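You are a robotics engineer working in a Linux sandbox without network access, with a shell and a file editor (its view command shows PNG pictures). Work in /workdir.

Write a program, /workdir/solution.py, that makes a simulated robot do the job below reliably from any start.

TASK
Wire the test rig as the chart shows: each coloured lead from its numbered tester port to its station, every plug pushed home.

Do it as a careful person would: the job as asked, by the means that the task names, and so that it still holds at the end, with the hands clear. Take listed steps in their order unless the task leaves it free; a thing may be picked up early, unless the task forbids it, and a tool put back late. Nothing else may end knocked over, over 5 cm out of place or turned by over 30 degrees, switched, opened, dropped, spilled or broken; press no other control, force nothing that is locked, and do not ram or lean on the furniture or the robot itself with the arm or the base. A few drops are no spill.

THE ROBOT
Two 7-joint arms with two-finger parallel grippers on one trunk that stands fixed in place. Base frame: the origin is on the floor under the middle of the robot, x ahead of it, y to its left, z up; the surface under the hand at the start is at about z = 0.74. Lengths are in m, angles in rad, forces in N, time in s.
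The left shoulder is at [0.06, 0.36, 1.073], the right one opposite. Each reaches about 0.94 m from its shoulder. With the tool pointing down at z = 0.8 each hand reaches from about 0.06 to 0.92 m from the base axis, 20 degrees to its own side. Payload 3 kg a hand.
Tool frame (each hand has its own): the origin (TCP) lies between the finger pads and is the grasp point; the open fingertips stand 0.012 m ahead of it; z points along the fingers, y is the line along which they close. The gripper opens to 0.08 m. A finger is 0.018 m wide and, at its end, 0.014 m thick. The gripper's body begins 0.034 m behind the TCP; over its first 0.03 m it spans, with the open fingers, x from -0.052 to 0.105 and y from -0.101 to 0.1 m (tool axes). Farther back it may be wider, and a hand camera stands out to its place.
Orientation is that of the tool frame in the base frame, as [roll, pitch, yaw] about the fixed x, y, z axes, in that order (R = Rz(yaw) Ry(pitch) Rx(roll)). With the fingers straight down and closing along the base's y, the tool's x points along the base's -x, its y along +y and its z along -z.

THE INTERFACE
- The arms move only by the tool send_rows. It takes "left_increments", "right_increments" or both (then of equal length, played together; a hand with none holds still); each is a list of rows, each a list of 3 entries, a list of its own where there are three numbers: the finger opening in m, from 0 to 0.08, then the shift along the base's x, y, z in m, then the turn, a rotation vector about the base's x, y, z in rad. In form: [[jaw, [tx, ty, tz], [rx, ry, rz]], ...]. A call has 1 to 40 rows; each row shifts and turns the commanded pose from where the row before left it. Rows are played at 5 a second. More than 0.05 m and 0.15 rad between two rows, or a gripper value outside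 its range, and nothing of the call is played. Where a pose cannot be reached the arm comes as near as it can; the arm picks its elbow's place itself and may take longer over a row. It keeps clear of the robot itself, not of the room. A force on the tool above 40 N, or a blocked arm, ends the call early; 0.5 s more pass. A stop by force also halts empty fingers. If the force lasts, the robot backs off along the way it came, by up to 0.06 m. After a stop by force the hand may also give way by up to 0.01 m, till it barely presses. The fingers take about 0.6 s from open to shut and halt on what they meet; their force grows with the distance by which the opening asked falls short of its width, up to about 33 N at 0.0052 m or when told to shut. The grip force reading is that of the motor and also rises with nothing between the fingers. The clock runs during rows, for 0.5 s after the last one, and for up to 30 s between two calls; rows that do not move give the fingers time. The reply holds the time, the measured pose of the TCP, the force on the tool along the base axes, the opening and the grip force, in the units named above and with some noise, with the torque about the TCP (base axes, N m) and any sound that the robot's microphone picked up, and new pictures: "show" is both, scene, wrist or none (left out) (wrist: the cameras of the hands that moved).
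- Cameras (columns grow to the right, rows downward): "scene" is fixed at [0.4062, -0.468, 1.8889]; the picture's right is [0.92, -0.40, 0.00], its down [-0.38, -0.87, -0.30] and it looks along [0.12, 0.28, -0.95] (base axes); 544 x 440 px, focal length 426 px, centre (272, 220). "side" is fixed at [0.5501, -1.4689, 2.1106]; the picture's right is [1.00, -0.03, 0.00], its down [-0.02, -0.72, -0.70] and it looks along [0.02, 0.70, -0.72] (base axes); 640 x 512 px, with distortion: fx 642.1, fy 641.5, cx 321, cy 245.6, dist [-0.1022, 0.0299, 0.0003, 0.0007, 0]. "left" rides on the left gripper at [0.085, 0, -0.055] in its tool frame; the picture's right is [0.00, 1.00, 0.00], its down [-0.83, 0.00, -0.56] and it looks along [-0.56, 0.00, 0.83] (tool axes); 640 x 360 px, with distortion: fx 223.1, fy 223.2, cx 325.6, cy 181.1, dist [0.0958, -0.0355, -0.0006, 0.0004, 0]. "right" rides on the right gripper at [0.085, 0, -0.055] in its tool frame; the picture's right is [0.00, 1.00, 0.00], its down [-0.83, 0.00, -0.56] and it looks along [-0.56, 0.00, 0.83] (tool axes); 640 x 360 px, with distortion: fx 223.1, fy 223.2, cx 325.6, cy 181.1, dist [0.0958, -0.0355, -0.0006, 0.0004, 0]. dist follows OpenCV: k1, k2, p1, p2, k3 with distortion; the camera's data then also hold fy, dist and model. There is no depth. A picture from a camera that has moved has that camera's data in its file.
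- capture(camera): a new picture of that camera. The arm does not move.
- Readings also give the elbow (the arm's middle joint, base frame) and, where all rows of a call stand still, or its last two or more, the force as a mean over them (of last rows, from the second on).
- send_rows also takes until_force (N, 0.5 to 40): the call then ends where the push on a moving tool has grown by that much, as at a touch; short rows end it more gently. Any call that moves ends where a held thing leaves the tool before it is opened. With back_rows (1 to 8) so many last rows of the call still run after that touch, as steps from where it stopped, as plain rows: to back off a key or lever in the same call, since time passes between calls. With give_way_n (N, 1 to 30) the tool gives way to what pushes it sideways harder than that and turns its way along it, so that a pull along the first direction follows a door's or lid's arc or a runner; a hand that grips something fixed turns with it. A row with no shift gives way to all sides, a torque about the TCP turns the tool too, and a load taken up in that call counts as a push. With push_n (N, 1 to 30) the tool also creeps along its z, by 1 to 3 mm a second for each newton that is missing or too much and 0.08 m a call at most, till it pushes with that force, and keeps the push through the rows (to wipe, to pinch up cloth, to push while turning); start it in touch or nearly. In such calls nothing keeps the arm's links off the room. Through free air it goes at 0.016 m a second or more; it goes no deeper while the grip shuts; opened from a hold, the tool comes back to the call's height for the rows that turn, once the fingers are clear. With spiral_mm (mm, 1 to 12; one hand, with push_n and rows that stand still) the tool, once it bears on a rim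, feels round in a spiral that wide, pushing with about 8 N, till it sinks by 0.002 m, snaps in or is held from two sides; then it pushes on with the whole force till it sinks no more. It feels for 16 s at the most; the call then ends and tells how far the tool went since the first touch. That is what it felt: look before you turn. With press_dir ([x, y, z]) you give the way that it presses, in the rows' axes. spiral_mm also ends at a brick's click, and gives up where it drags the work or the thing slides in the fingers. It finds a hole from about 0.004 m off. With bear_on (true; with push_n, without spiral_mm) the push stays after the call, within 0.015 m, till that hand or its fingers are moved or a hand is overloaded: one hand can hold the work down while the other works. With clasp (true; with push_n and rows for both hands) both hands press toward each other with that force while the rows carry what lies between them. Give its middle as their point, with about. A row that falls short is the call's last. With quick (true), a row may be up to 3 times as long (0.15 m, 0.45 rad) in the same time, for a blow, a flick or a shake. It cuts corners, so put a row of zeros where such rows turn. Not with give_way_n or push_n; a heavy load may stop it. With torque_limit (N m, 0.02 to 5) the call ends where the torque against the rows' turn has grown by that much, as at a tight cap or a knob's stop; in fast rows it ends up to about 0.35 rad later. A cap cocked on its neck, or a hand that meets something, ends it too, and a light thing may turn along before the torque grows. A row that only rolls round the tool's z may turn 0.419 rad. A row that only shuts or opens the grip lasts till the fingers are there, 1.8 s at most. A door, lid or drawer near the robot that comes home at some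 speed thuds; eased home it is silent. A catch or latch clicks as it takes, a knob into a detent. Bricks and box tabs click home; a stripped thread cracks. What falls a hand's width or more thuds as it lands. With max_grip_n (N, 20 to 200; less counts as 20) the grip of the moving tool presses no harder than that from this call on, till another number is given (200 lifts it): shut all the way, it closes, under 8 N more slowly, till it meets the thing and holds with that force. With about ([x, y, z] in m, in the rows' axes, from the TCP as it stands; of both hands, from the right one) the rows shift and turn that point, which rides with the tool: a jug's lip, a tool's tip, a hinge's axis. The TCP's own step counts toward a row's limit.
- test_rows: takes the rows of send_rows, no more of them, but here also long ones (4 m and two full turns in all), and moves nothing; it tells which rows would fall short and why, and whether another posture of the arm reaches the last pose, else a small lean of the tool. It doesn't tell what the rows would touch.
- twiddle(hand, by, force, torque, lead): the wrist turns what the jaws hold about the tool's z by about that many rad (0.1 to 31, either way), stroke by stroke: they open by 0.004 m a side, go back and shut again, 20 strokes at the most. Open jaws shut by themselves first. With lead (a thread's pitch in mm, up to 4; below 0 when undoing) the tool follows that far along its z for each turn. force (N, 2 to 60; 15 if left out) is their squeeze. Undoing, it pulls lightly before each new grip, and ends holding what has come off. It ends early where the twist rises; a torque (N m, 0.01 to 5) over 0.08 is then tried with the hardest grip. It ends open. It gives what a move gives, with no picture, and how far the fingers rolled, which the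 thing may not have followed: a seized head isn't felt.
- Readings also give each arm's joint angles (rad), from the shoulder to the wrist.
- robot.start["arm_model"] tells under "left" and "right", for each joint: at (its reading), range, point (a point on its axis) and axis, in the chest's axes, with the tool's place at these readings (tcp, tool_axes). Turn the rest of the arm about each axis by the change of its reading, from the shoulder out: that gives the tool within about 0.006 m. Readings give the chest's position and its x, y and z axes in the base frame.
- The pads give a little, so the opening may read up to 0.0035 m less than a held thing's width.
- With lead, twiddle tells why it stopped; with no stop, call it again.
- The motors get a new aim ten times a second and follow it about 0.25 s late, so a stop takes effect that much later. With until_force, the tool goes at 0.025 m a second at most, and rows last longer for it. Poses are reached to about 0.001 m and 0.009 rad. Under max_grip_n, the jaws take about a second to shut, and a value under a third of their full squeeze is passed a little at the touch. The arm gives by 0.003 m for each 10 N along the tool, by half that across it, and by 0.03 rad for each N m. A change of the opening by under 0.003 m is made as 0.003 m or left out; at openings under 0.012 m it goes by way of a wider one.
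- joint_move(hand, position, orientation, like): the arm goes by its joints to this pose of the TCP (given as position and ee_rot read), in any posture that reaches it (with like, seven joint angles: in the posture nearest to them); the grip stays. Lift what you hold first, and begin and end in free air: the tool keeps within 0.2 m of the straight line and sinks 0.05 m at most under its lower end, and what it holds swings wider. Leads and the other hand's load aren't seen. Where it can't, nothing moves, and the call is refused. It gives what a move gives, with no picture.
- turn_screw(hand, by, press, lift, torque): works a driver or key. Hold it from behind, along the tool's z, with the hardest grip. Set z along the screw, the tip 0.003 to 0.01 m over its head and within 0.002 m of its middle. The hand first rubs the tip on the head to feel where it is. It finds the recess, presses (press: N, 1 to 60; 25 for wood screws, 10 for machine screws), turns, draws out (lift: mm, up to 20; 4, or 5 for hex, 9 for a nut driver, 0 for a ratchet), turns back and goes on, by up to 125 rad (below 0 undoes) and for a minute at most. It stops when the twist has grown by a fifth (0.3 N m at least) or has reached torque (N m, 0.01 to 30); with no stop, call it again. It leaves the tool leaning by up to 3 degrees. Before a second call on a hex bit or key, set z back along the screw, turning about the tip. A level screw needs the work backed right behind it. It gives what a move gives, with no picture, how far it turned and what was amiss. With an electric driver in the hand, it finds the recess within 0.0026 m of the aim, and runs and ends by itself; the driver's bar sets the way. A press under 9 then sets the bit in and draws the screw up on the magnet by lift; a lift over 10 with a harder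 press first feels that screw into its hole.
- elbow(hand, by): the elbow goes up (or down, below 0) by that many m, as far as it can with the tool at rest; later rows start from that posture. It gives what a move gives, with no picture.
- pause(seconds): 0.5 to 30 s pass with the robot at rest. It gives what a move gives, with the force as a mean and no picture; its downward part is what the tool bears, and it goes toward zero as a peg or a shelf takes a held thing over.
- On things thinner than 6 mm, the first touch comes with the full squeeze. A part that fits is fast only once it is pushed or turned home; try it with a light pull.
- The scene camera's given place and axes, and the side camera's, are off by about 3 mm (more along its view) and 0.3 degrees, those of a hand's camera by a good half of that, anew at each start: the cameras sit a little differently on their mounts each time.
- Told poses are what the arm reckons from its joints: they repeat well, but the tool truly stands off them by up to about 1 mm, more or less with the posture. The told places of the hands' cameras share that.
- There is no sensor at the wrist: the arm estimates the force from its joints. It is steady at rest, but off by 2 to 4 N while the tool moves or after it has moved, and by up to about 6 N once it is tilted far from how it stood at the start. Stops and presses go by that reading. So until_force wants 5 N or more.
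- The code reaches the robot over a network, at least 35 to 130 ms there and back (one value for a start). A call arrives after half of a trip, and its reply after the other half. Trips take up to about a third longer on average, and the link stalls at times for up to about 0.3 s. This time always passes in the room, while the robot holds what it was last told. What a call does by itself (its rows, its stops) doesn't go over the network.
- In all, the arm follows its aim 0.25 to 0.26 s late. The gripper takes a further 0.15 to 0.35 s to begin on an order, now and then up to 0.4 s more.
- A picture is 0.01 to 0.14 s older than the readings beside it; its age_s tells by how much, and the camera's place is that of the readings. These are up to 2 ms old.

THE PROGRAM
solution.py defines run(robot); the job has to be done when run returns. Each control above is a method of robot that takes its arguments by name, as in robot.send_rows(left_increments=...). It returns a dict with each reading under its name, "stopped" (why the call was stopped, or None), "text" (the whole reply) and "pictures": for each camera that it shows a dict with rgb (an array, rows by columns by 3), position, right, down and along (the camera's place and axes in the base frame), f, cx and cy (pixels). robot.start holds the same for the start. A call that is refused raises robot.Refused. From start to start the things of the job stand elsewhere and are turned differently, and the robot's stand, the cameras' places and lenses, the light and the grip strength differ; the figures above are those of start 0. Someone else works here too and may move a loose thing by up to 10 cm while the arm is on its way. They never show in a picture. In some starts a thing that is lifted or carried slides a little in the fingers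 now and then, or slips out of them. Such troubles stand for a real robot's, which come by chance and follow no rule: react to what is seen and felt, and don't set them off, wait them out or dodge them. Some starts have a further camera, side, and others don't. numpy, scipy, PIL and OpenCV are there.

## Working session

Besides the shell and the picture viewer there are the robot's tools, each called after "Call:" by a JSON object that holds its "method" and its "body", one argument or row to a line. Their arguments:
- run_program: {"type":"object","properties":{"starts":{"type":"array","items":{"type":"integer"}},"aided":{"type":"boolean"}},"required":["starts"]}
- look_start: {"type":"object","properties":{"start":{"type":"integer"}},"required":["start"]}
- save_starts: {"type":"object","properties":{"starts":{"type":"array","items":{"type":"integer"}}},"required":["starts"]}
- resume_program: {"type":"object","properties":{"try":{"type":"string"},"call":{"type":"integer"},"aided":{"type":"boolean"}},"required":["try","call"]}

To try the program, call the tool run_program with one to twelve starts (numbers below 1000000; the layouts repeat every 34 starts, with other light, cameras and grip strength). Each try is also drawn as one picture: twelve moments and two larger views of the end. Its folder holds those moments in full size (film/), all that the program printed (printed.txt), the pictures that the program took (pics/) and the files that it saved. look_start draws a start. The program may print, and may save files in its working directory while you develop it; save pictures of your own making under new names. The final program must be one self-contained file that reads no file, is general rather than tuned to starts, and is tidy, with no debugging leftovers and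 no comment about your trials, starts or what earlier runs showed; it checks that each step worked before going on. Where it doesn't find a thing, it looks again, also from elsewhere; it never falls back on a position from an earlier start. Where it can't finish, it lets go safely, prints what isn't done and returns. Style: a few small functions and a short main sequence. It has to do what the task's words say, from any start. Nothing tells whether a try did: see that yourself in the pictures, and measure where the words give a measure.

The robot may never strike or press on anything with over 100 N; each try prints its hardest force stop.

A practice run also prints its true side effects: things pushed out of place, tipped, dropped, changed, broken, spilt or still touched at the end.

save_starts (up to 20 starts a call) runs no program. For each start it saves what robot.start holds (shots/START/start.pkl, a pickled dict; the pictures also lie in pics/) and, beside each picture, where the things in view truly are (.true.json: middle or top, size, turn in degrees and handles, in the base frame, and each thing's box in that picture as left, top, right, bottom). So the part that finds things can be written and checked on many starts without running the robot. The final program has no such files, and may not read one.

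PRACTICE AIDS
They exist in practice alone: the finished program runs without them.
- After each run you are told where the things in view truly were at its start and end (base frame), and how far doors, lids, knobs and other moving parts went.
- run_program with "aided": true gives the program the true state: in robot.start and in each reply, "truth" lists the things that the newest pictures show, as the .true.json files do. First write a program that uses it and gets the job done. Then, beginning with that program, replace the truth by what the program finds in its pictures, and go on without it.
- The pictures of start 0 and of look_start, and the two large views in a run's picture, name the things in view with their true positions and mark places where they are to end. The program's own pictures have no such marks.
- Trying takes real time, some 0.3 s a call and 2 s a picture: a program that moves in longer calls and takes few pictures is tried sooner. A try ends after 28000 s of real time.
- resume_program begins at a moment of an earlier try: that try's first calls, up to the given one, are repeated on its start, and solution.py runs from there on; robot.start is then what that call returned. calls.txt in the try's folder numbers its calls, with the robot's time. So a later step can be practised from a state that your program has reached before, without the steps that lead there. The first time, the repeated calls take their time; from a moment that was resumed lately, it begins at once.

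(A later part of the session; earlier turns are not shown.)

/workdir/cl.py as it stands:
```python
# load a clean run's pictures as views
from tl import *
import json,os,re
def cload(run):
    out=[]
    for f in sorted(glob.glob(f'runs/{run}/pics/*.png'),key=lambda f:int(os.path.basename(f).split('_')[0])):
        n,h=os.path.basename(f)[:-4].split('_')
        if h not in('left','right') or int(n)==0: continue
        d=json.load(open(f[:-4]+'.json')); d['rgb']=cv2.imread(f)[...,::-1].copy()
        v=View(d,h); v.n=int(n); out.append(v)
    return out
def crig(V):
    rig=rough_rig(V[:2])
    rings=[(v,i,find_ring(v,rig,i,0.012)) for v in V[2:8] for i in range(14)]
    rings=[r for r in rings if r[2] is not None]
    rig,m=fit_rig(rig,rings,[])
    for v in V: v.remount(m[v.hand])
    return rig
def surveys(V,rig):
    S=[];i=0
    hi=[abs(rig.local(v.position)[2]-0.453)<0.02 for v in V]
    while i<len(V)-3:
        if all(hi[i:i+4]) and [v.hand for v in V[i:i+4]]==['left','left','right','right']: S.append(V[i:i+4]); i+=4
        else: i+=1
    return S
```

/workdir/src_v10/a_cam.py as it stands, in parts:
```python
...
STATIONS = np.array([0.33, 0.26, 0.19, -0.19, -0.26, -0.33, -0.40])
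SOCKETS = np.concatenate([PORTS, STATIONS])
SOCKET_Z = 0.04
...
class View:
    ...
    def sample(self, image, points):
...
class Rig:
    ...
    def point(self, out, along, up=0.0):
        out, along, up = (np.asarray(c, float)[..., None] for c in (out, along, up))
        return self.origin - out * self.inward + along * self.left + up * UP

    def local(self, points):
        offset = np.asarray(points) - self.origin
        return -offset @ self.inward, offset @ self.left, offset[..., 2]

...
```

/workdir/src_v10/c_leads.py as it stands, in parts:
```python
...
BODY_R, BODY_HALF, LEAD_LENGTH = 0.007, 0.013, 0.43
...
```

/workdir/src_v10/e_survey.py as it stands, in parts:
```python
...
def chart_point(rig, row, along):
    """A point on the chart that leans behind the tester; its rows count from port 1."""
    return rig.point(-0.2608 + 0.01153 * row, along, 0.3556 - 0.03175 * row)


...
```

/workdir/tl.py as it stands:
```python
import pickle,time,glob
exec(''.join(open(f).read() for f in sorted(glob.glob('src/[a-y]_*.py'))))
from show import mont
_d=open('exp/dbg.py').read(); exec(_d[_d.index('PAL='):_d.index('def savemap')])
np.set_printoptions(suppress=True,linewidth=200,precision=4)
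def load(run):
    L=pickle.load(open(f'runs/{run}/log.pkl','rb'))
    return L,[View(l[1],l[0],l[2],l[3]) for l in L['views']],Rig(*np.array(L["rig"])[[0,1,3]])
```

View /workdir/v/a.png

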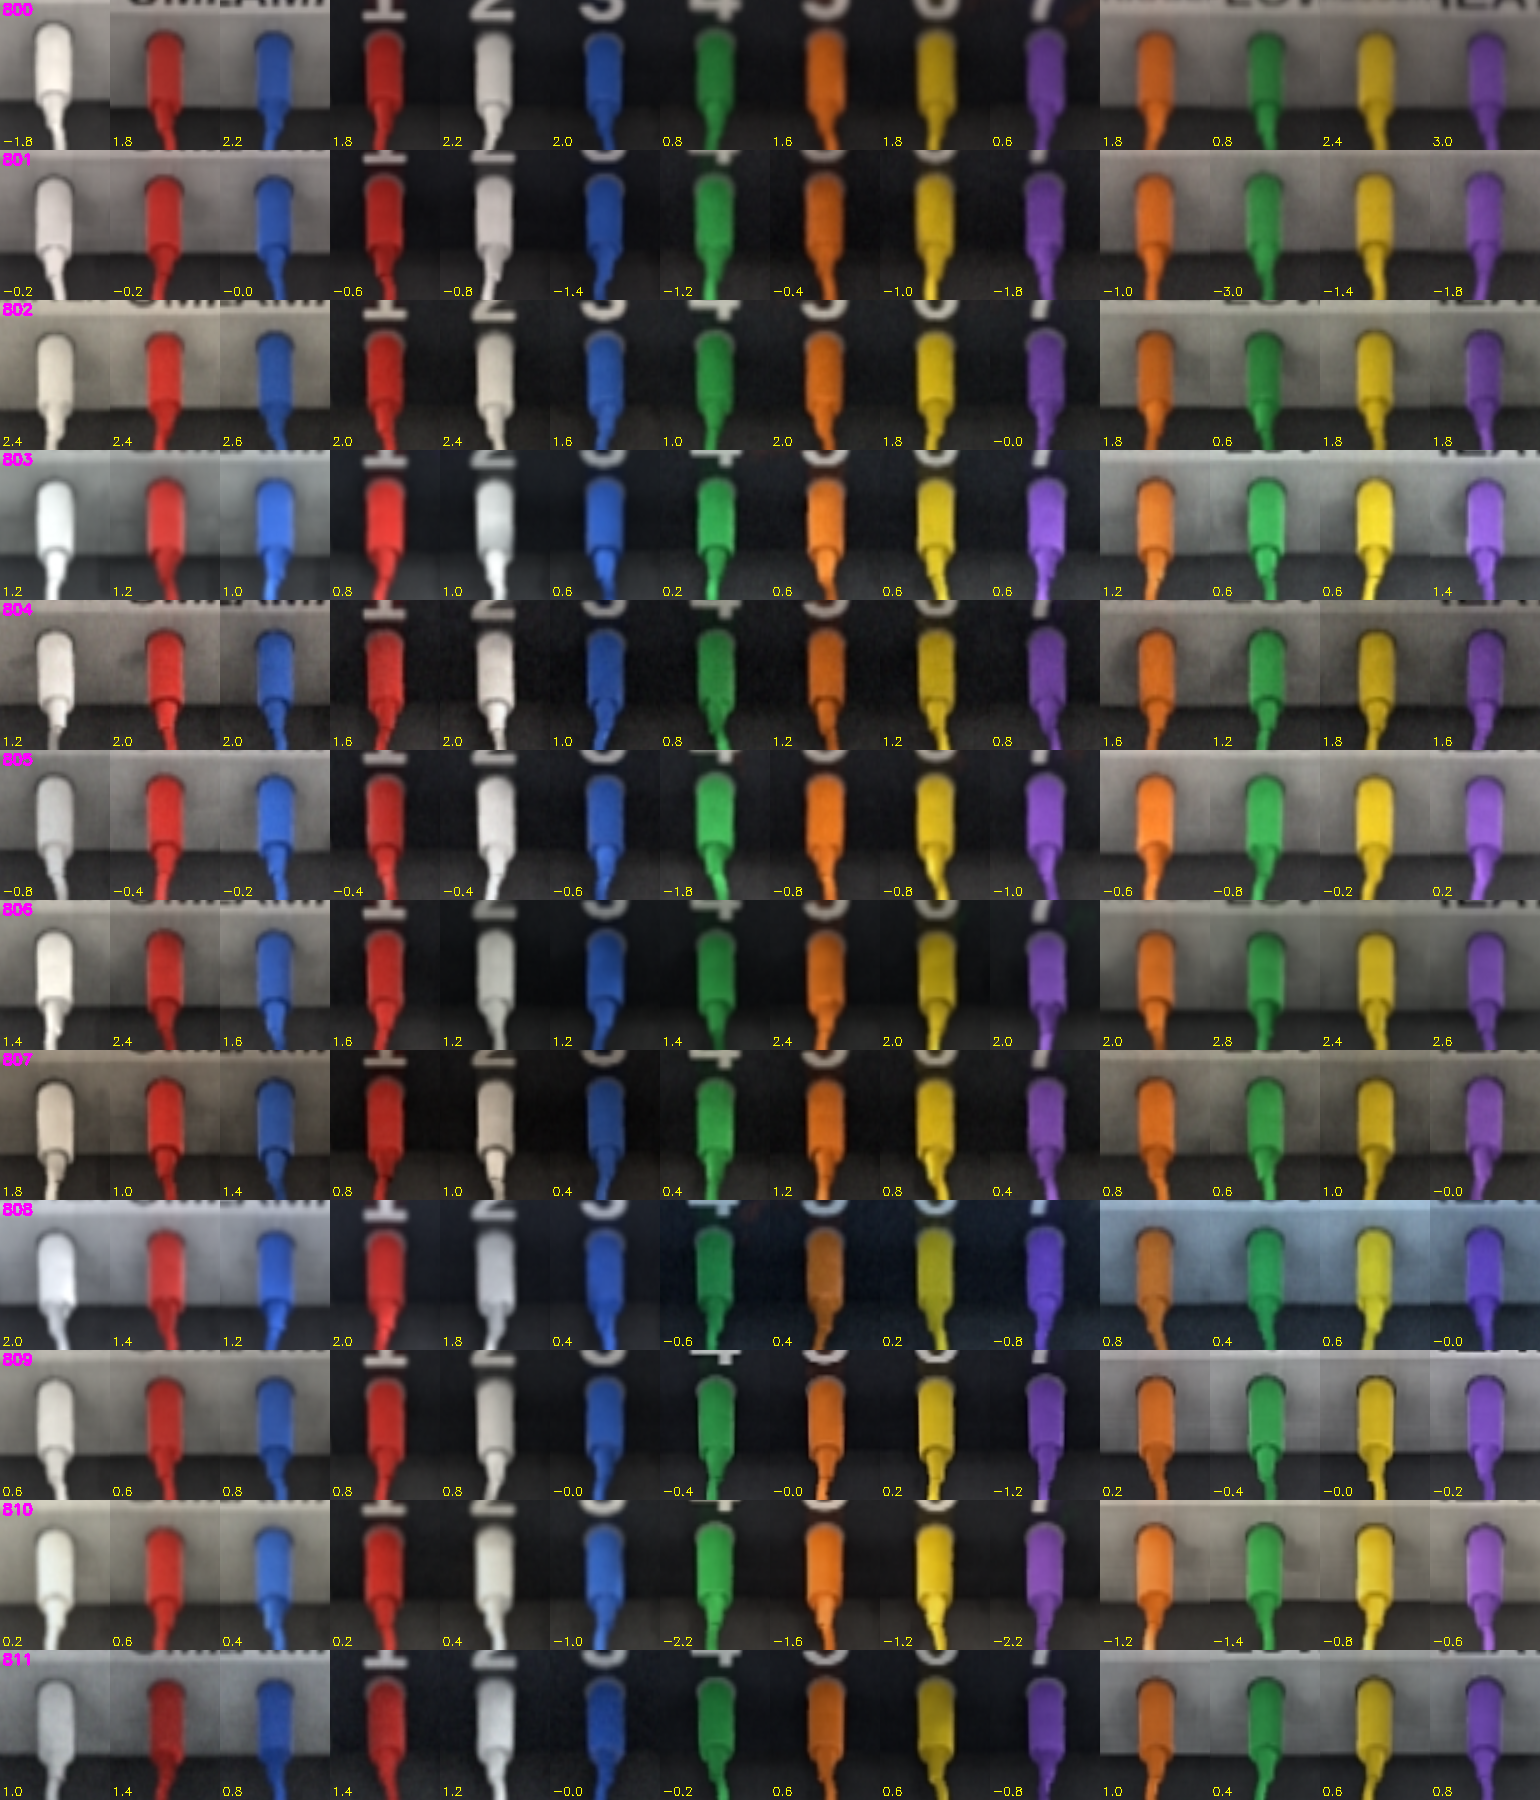

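View /workdir/runs/050_start806/film.png

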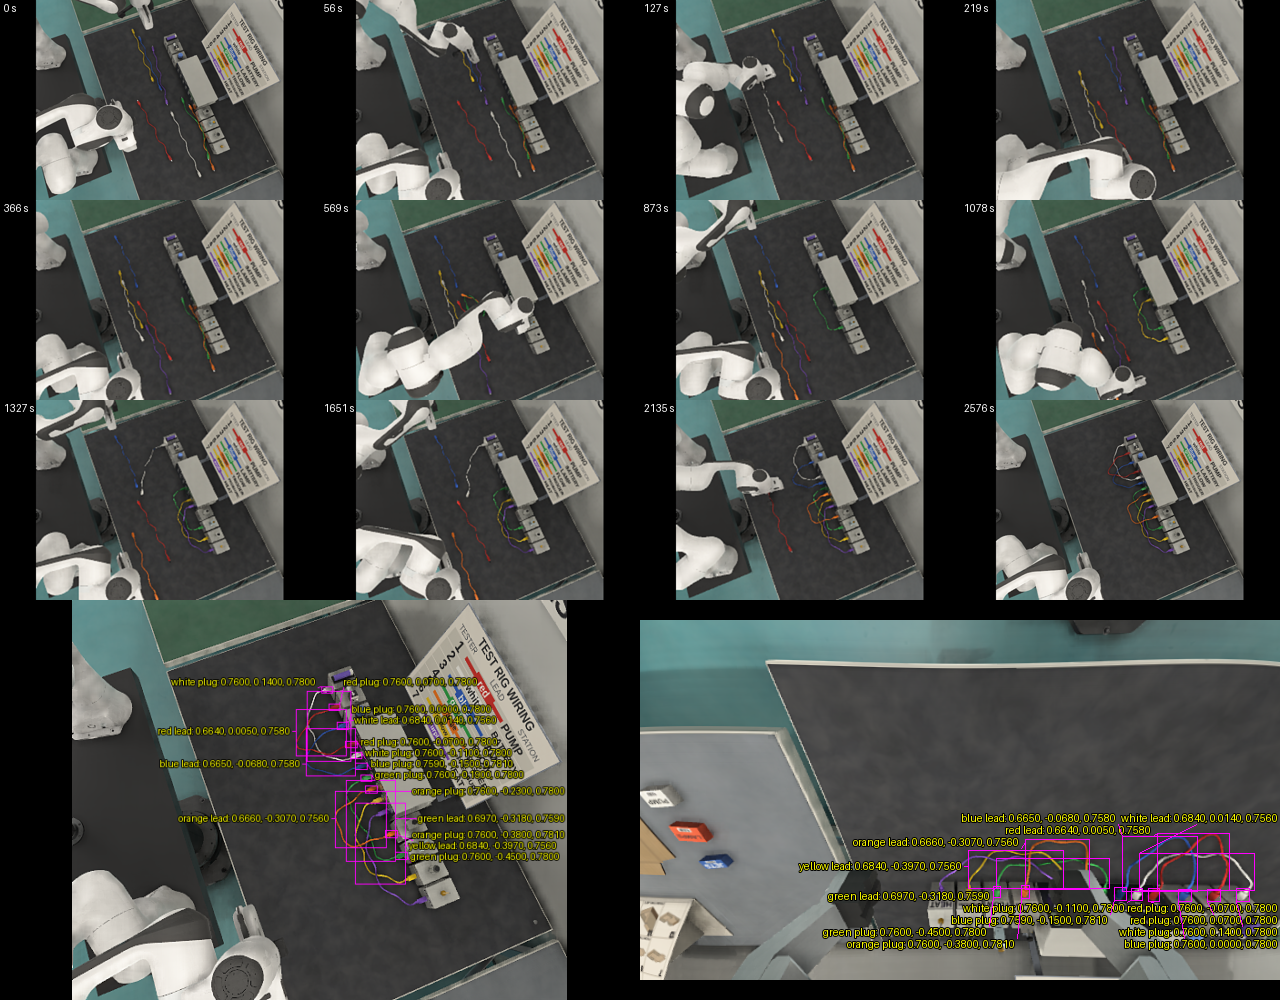

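View /workdir/runs/050_start800/film.png

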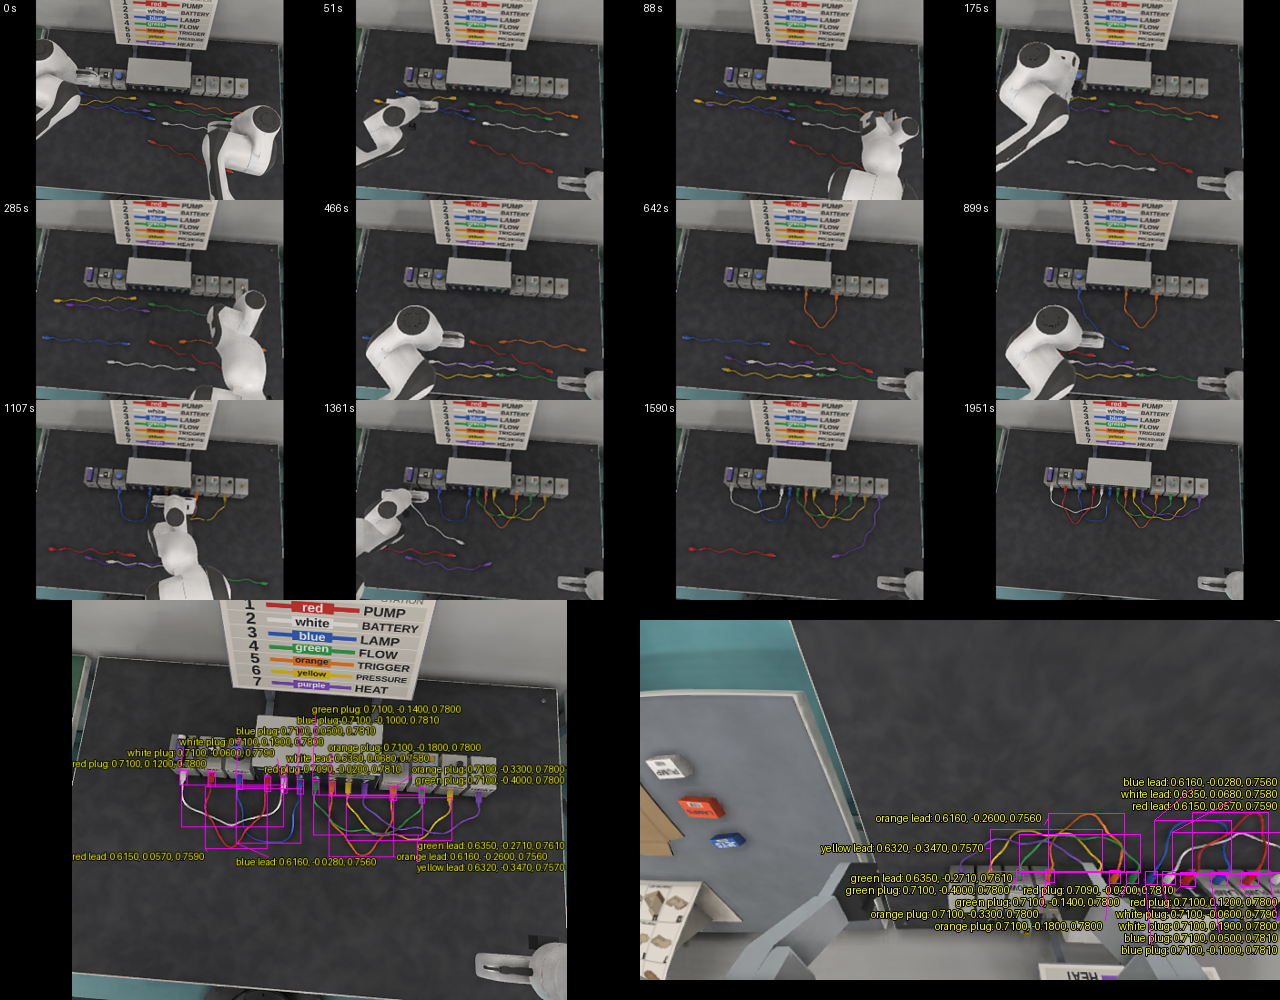

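```bash
cd /workdir; for r in runs/050_*; do echo $r snaps=$(grep -c snap $r/calls.txt) thuds=$(grep -ci thud $r/calls.txt) $(cmp $r/solution.py solution.py && echo same); done; head -3 runs/050_start806/calls.txt; grep -n -i "left the tool\|thud\|blocked" runs/050_*/calls.txt | cut -c1-220 | head -20; ls runs/050_start800/film
```

```text
runs/050_start800 snaps=0 thuds=0 same
runs/050_start801 snaps=0 thuds=0 same
runs/050_start802 snaps=0 thuds=0 same
runs/050_start803 snaps=0 thuds=0 same
runs/050_start804 snaps=0 thuds=0 same
runs/050_start805 snaps=0 thuds=0 same
runs/050_start806 snaps=0 thuds=0 same
runs/050_start807 snaps=0 thuds=0 same
runs/050_start808 snaps=0 thuds=0 same
runs/050_start809 snaps=0 thuds=0 same
runs/050_start810 snaps=0 thuds=0 same
runs/050_start811 snaps=0 thuds=0 same
1 0.1 s test_rows
2 3.9 s send_rows
3 4.0 s test_rows
00_0s.png
01_51s.png
02_88s.png
03_175s.png
04_285s.png
05_466s.png
06_642s.png
07_899s.png
08_1107s.png
09_1361s.png
10_1590s.png
11_1951s.png
```

```bash
cd /workdir; cat > t30.py <<'E'
from cl import *
import sys
rows=[]
for run in sys.argv[1:]:
    V=cload(run); rig=crig(V)
    L=lambda v: np.array(rig.local(v.position))
    H=[v for v in V if v.hand]
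    # chart: the highest hand picture close to the rig
    ch=[v for v in H if L(v)[2]>0.44 and L(v)[0]<0.2][0]
    r,a=np.mgrid[-0.6:6.6:0.06,0.2:-0.2:-0.0018]
    chart=ch.sample(ch.rgb,chart_point(rig,r,a))[:120]
    close=[v for v in H[:24] if 0.12<L(v)[2]<0.2 and 0.17<L(v)[0]<0.25]
    labs=[]
    for s in STATIONS:
        up,ac=np.mgrid[0.085:0.025:-0.0005,0.032:-0.032:-0.0005]
        p=rig.point(0,s+ac,up); v=min(close,key=lambda v:np.linalg.norm(v.position-p.mean((0,1))))
        labs.append(v.sample(v.rgb,p)[:120])
    im=np.hstack([chart]+labs).copy(); cv2.putText(im,run[9:],(226,114),0,.5,(255,0,255),2); rows.append(im)
cv2.imwrite('v/a.png',np.vstack(rows)[...,::-1])
V=cload('050_start800'); rig=crig(V); ims=[]
for i in (10,11,12,13):
    v=[v for v in V if abs(rig.local(v.position)[1]-SOCKETS[i])<0.008 and abs(rig.local(v.position)[2]-0.224)<0.012 and abs(rig.local(v.position)[0]-0.147)<0.012][-1]
    o,a=np.mgrid[-0.008:0.04:0.0001,0.014:-0.014:-0.0001]
    im=v.sample(v.rgb,rig.point(o,SOCKETS[i]+a,SOCKET_Z+BODY_R)).copy()
    for y in range(0,480,50): im[y,:25]=255
    ims.append(im)
cv2.imwrite('v/b.png',np.hstack(ims)[...,::-1])
E
python t30.py $(cd runs; ls -d 050_*)
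```

```text
Traceback (most recent call last):
  File "/workdir/t30.py", line 9, in <module>
    ch=[v for v in H if L(v)[2]>0.44 and L(v)[0]<0.2][0]
       ~~~~~~~~~~~~~~~~~~~~~~~~~~~~~~~~~~~~~~~~~~~~~~^^^
IndexError: list index out of range
```

View /workdir/v/a.png

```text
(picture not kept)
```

View /workdir/v/b.png

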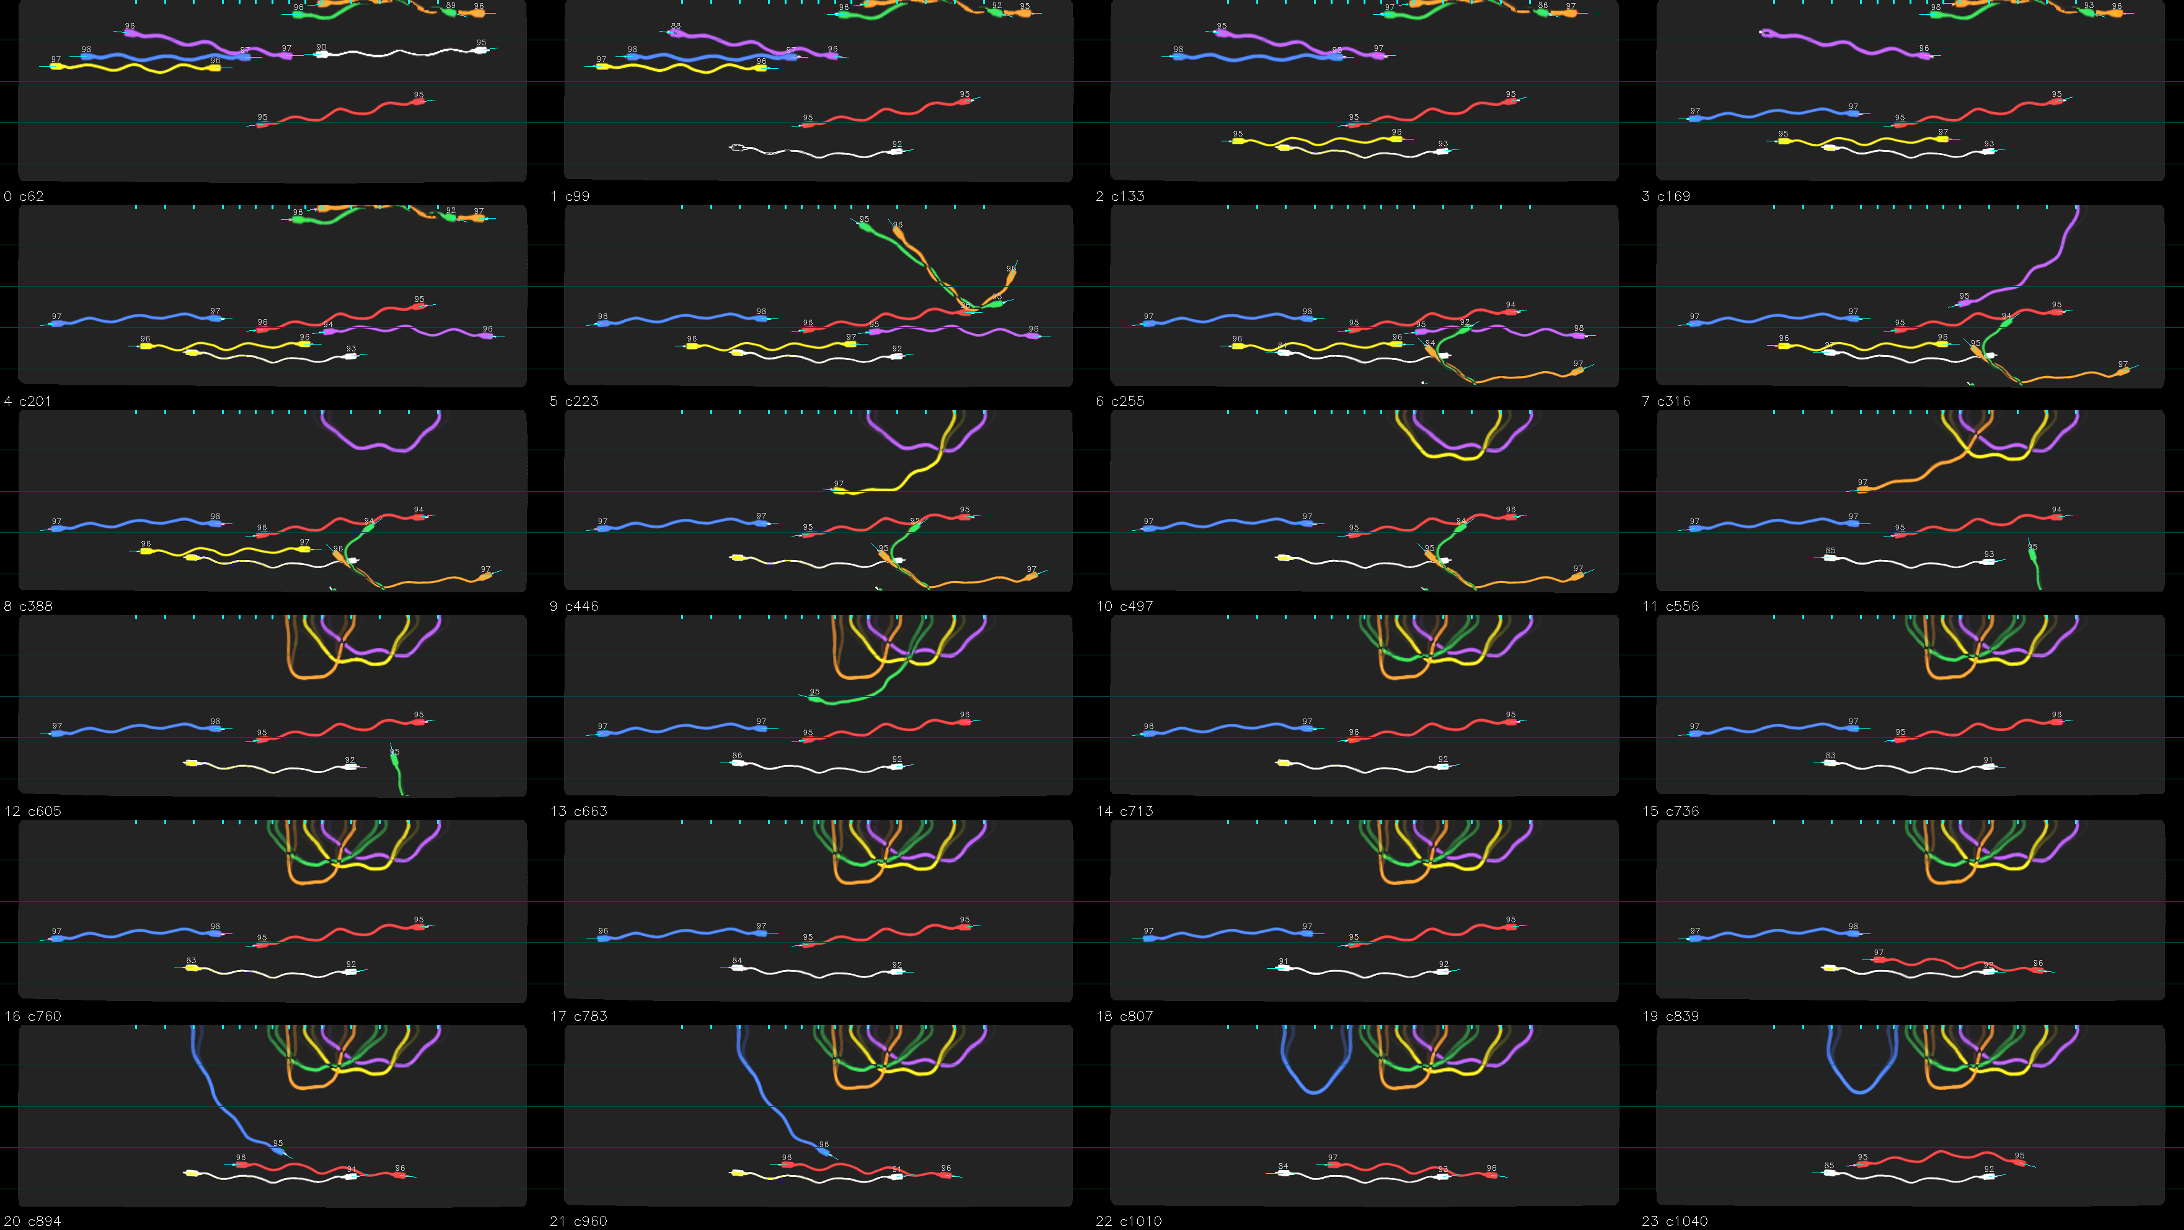

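```bash
cd /workdir; cat cl.py; python - <<'E'
from cl import *
V=cload('050_start800'); rig=crig(V)
for v in V[:22]: print(v.hand, np.round(rig.local(v.position),3), v.rgb.shape)
E
```

```text
# load a clean run's pictures as views
from tl import *
import json,os,re
def cload(run):
    out=[]
    for f in sorted(glob.glob(f'runs/{run}/pics/*.png'),key=lambda f:int(os.path.basename(f).split('_')[0])):
        n,h=os.path.basename(f)[:-4].split('_')
        if h not in('left','right') or int(n)==0: continue
        d=json.load(open(f[:-4]+'.json')); d['rgb']=cv2.imread(f)[...,::-1].copy()
        v=View(d,h); v.n=int(n); out.append(v)
    return out
def crig(V):
    rig=rough_rig(V[:2])
    rings=[(v,i,find_ring(v,rig,i,0.012)) for v in V[2:8] for i in range(14)]
    rings=[r for r in rings if r[2] is not None]
    rig,m=fit_rig(rig,rings,[])
    for v in V: v.remount(m[v.hand])
    return rig
def surveys(V,rig):
    S=[];i=0
    hi=[abs(rig.local(v.position)[2]-0.453)<0.02 for v in V]
    while i<len(V)-3:
        if all(hi[i:i+4]) and [v.hand for v in V[i:i+4]]==['left','left','right','right']: S.append(V[i:i+4]); i+=4
        else: i+=1
    return S
left [0.323 0.272 0.239] (360, 640, 3)
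right [ 0.324 -0.13   0.24 ] (360, 640, 3)
left [0.268 0.259 0.17 ] (360, 640, 3)
left [0.266 0.059 0.168] (360, 640, 3)
left [0.412 0.198 0.159] (360, 640, 3)
right [ 0.267 -0.261  0.169] (360, 640, 3)
right [ 0.267 -0.062  0.168] (360, 640, 3)
right [ 0.412 -0.202  0.158] (360, 640, 3)
right [ 0.132 -0.04   0.439] (360, 640, 3)
left [0.21  0.26  0.168] (360, 640, 3)
right [ 0.21  -0.296  0.17 ] (360, 640, 3)
left [0.369 0.12  0.455] (360, 640, 3)
left [0.369 0.38  0.454] (360, 640, 3)
right [ 0.369 -0.121  0.455] (360, 640, 3)
right [ 0.369 -0.381  0.454] (360, 640, 3)
right [ 0.184 -0.364  0.151] (360, 640, 3)
left [0.369 0.119 0.453] (360, 640, 3)
left [0.37  0.38  0.454] (360, 640, 3)
right [ 0.37  -0.121  0.454] (360, 640, 3)
right [ 0.369 -0.382  0.454] (360, 640, 3)
left [0.129 0.097 0.151] (360, 640, 3)
left [0.369 0.12  0.454] (360, 640, 3)
```

```bash
cd /workdir; rm v/a.png v/b.png; sed -i 's/L(v)\[2\]>0.44 and/L(v)[2]>0.42 and/; s/H\[:24\]/H[:11]/' t30.py; python t30.py $(cd runs; ls -d 050_*) && ls -la v/a.png v/b.png
```

```text
-rw-r--r-- 1 agent agent 2347477 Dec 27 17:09 v/a.png
-rw-r--r-- 1 agent agent  326214 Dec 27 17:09 v/b.png
```

View /workdir/v/a.png

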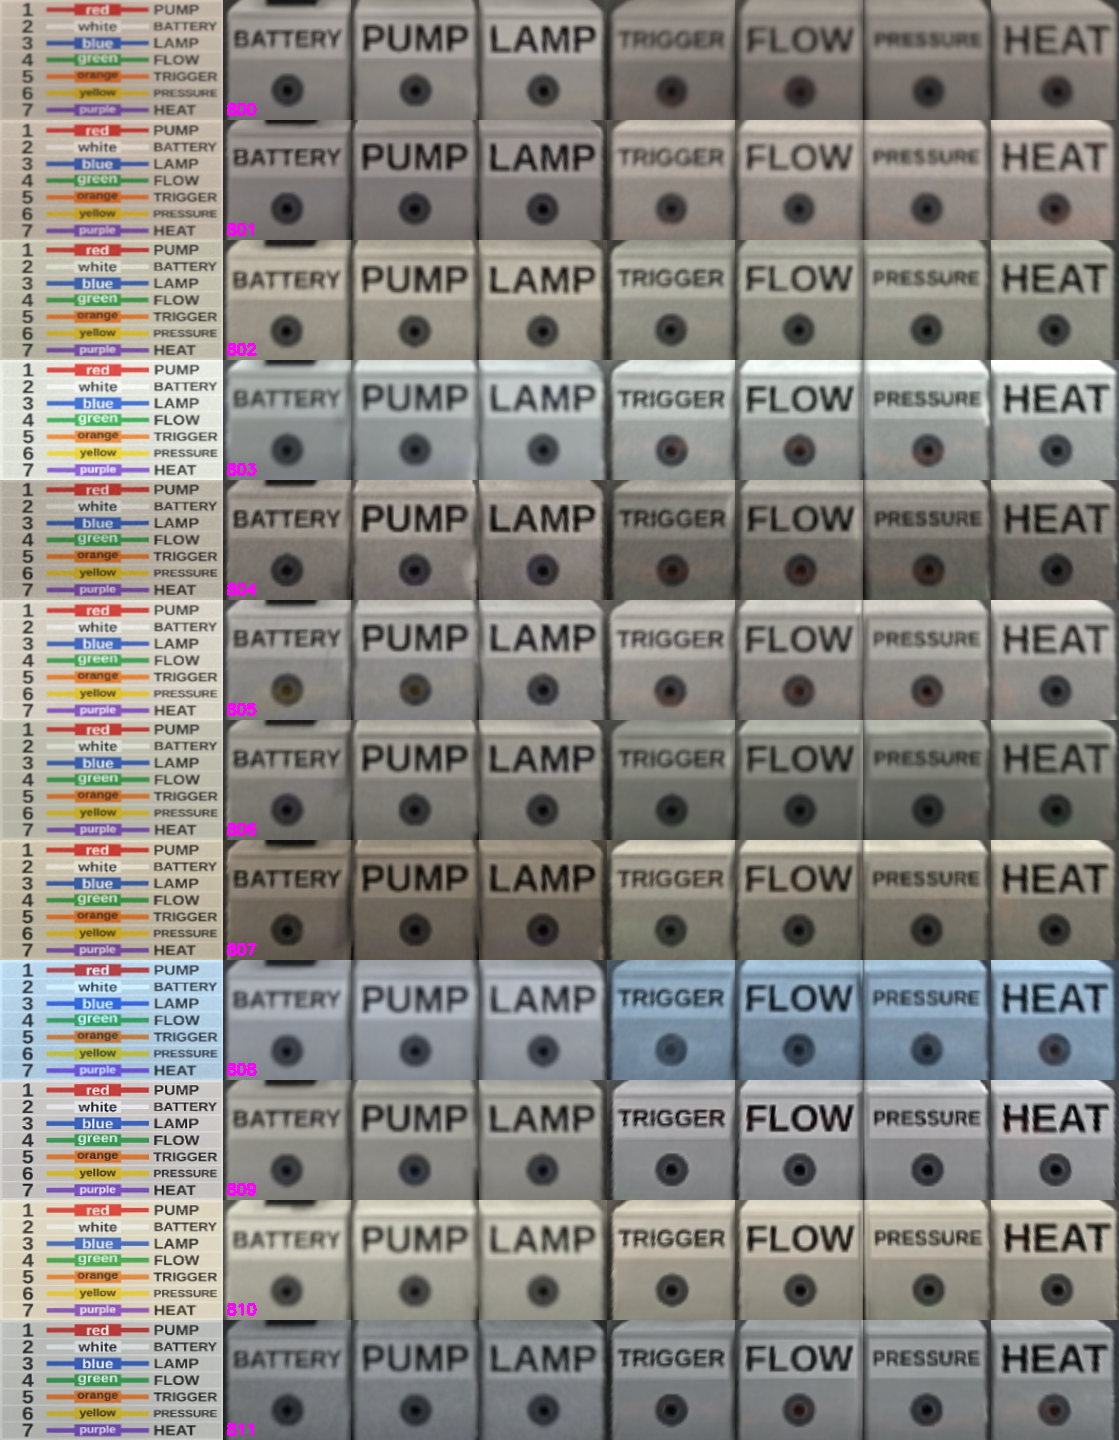

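View /workdir/v/b.png

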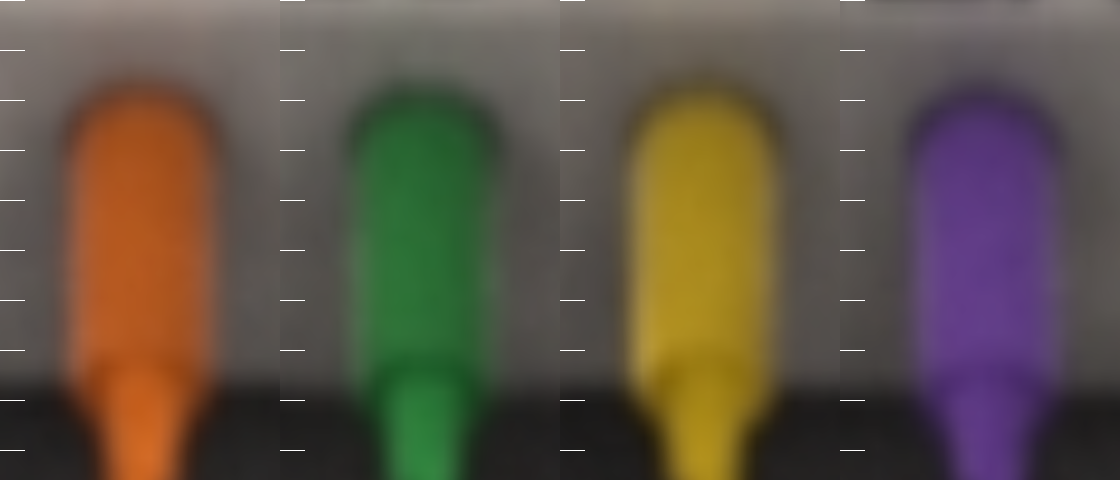

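```bash
cd /workdir; md5sum solution.py solution_v10.py
```

```text
e87e2915433f057acc216e436c10f9d7  solution.py
e87e2915433f057acc216e436c10f9d7  solution_v10.py
```

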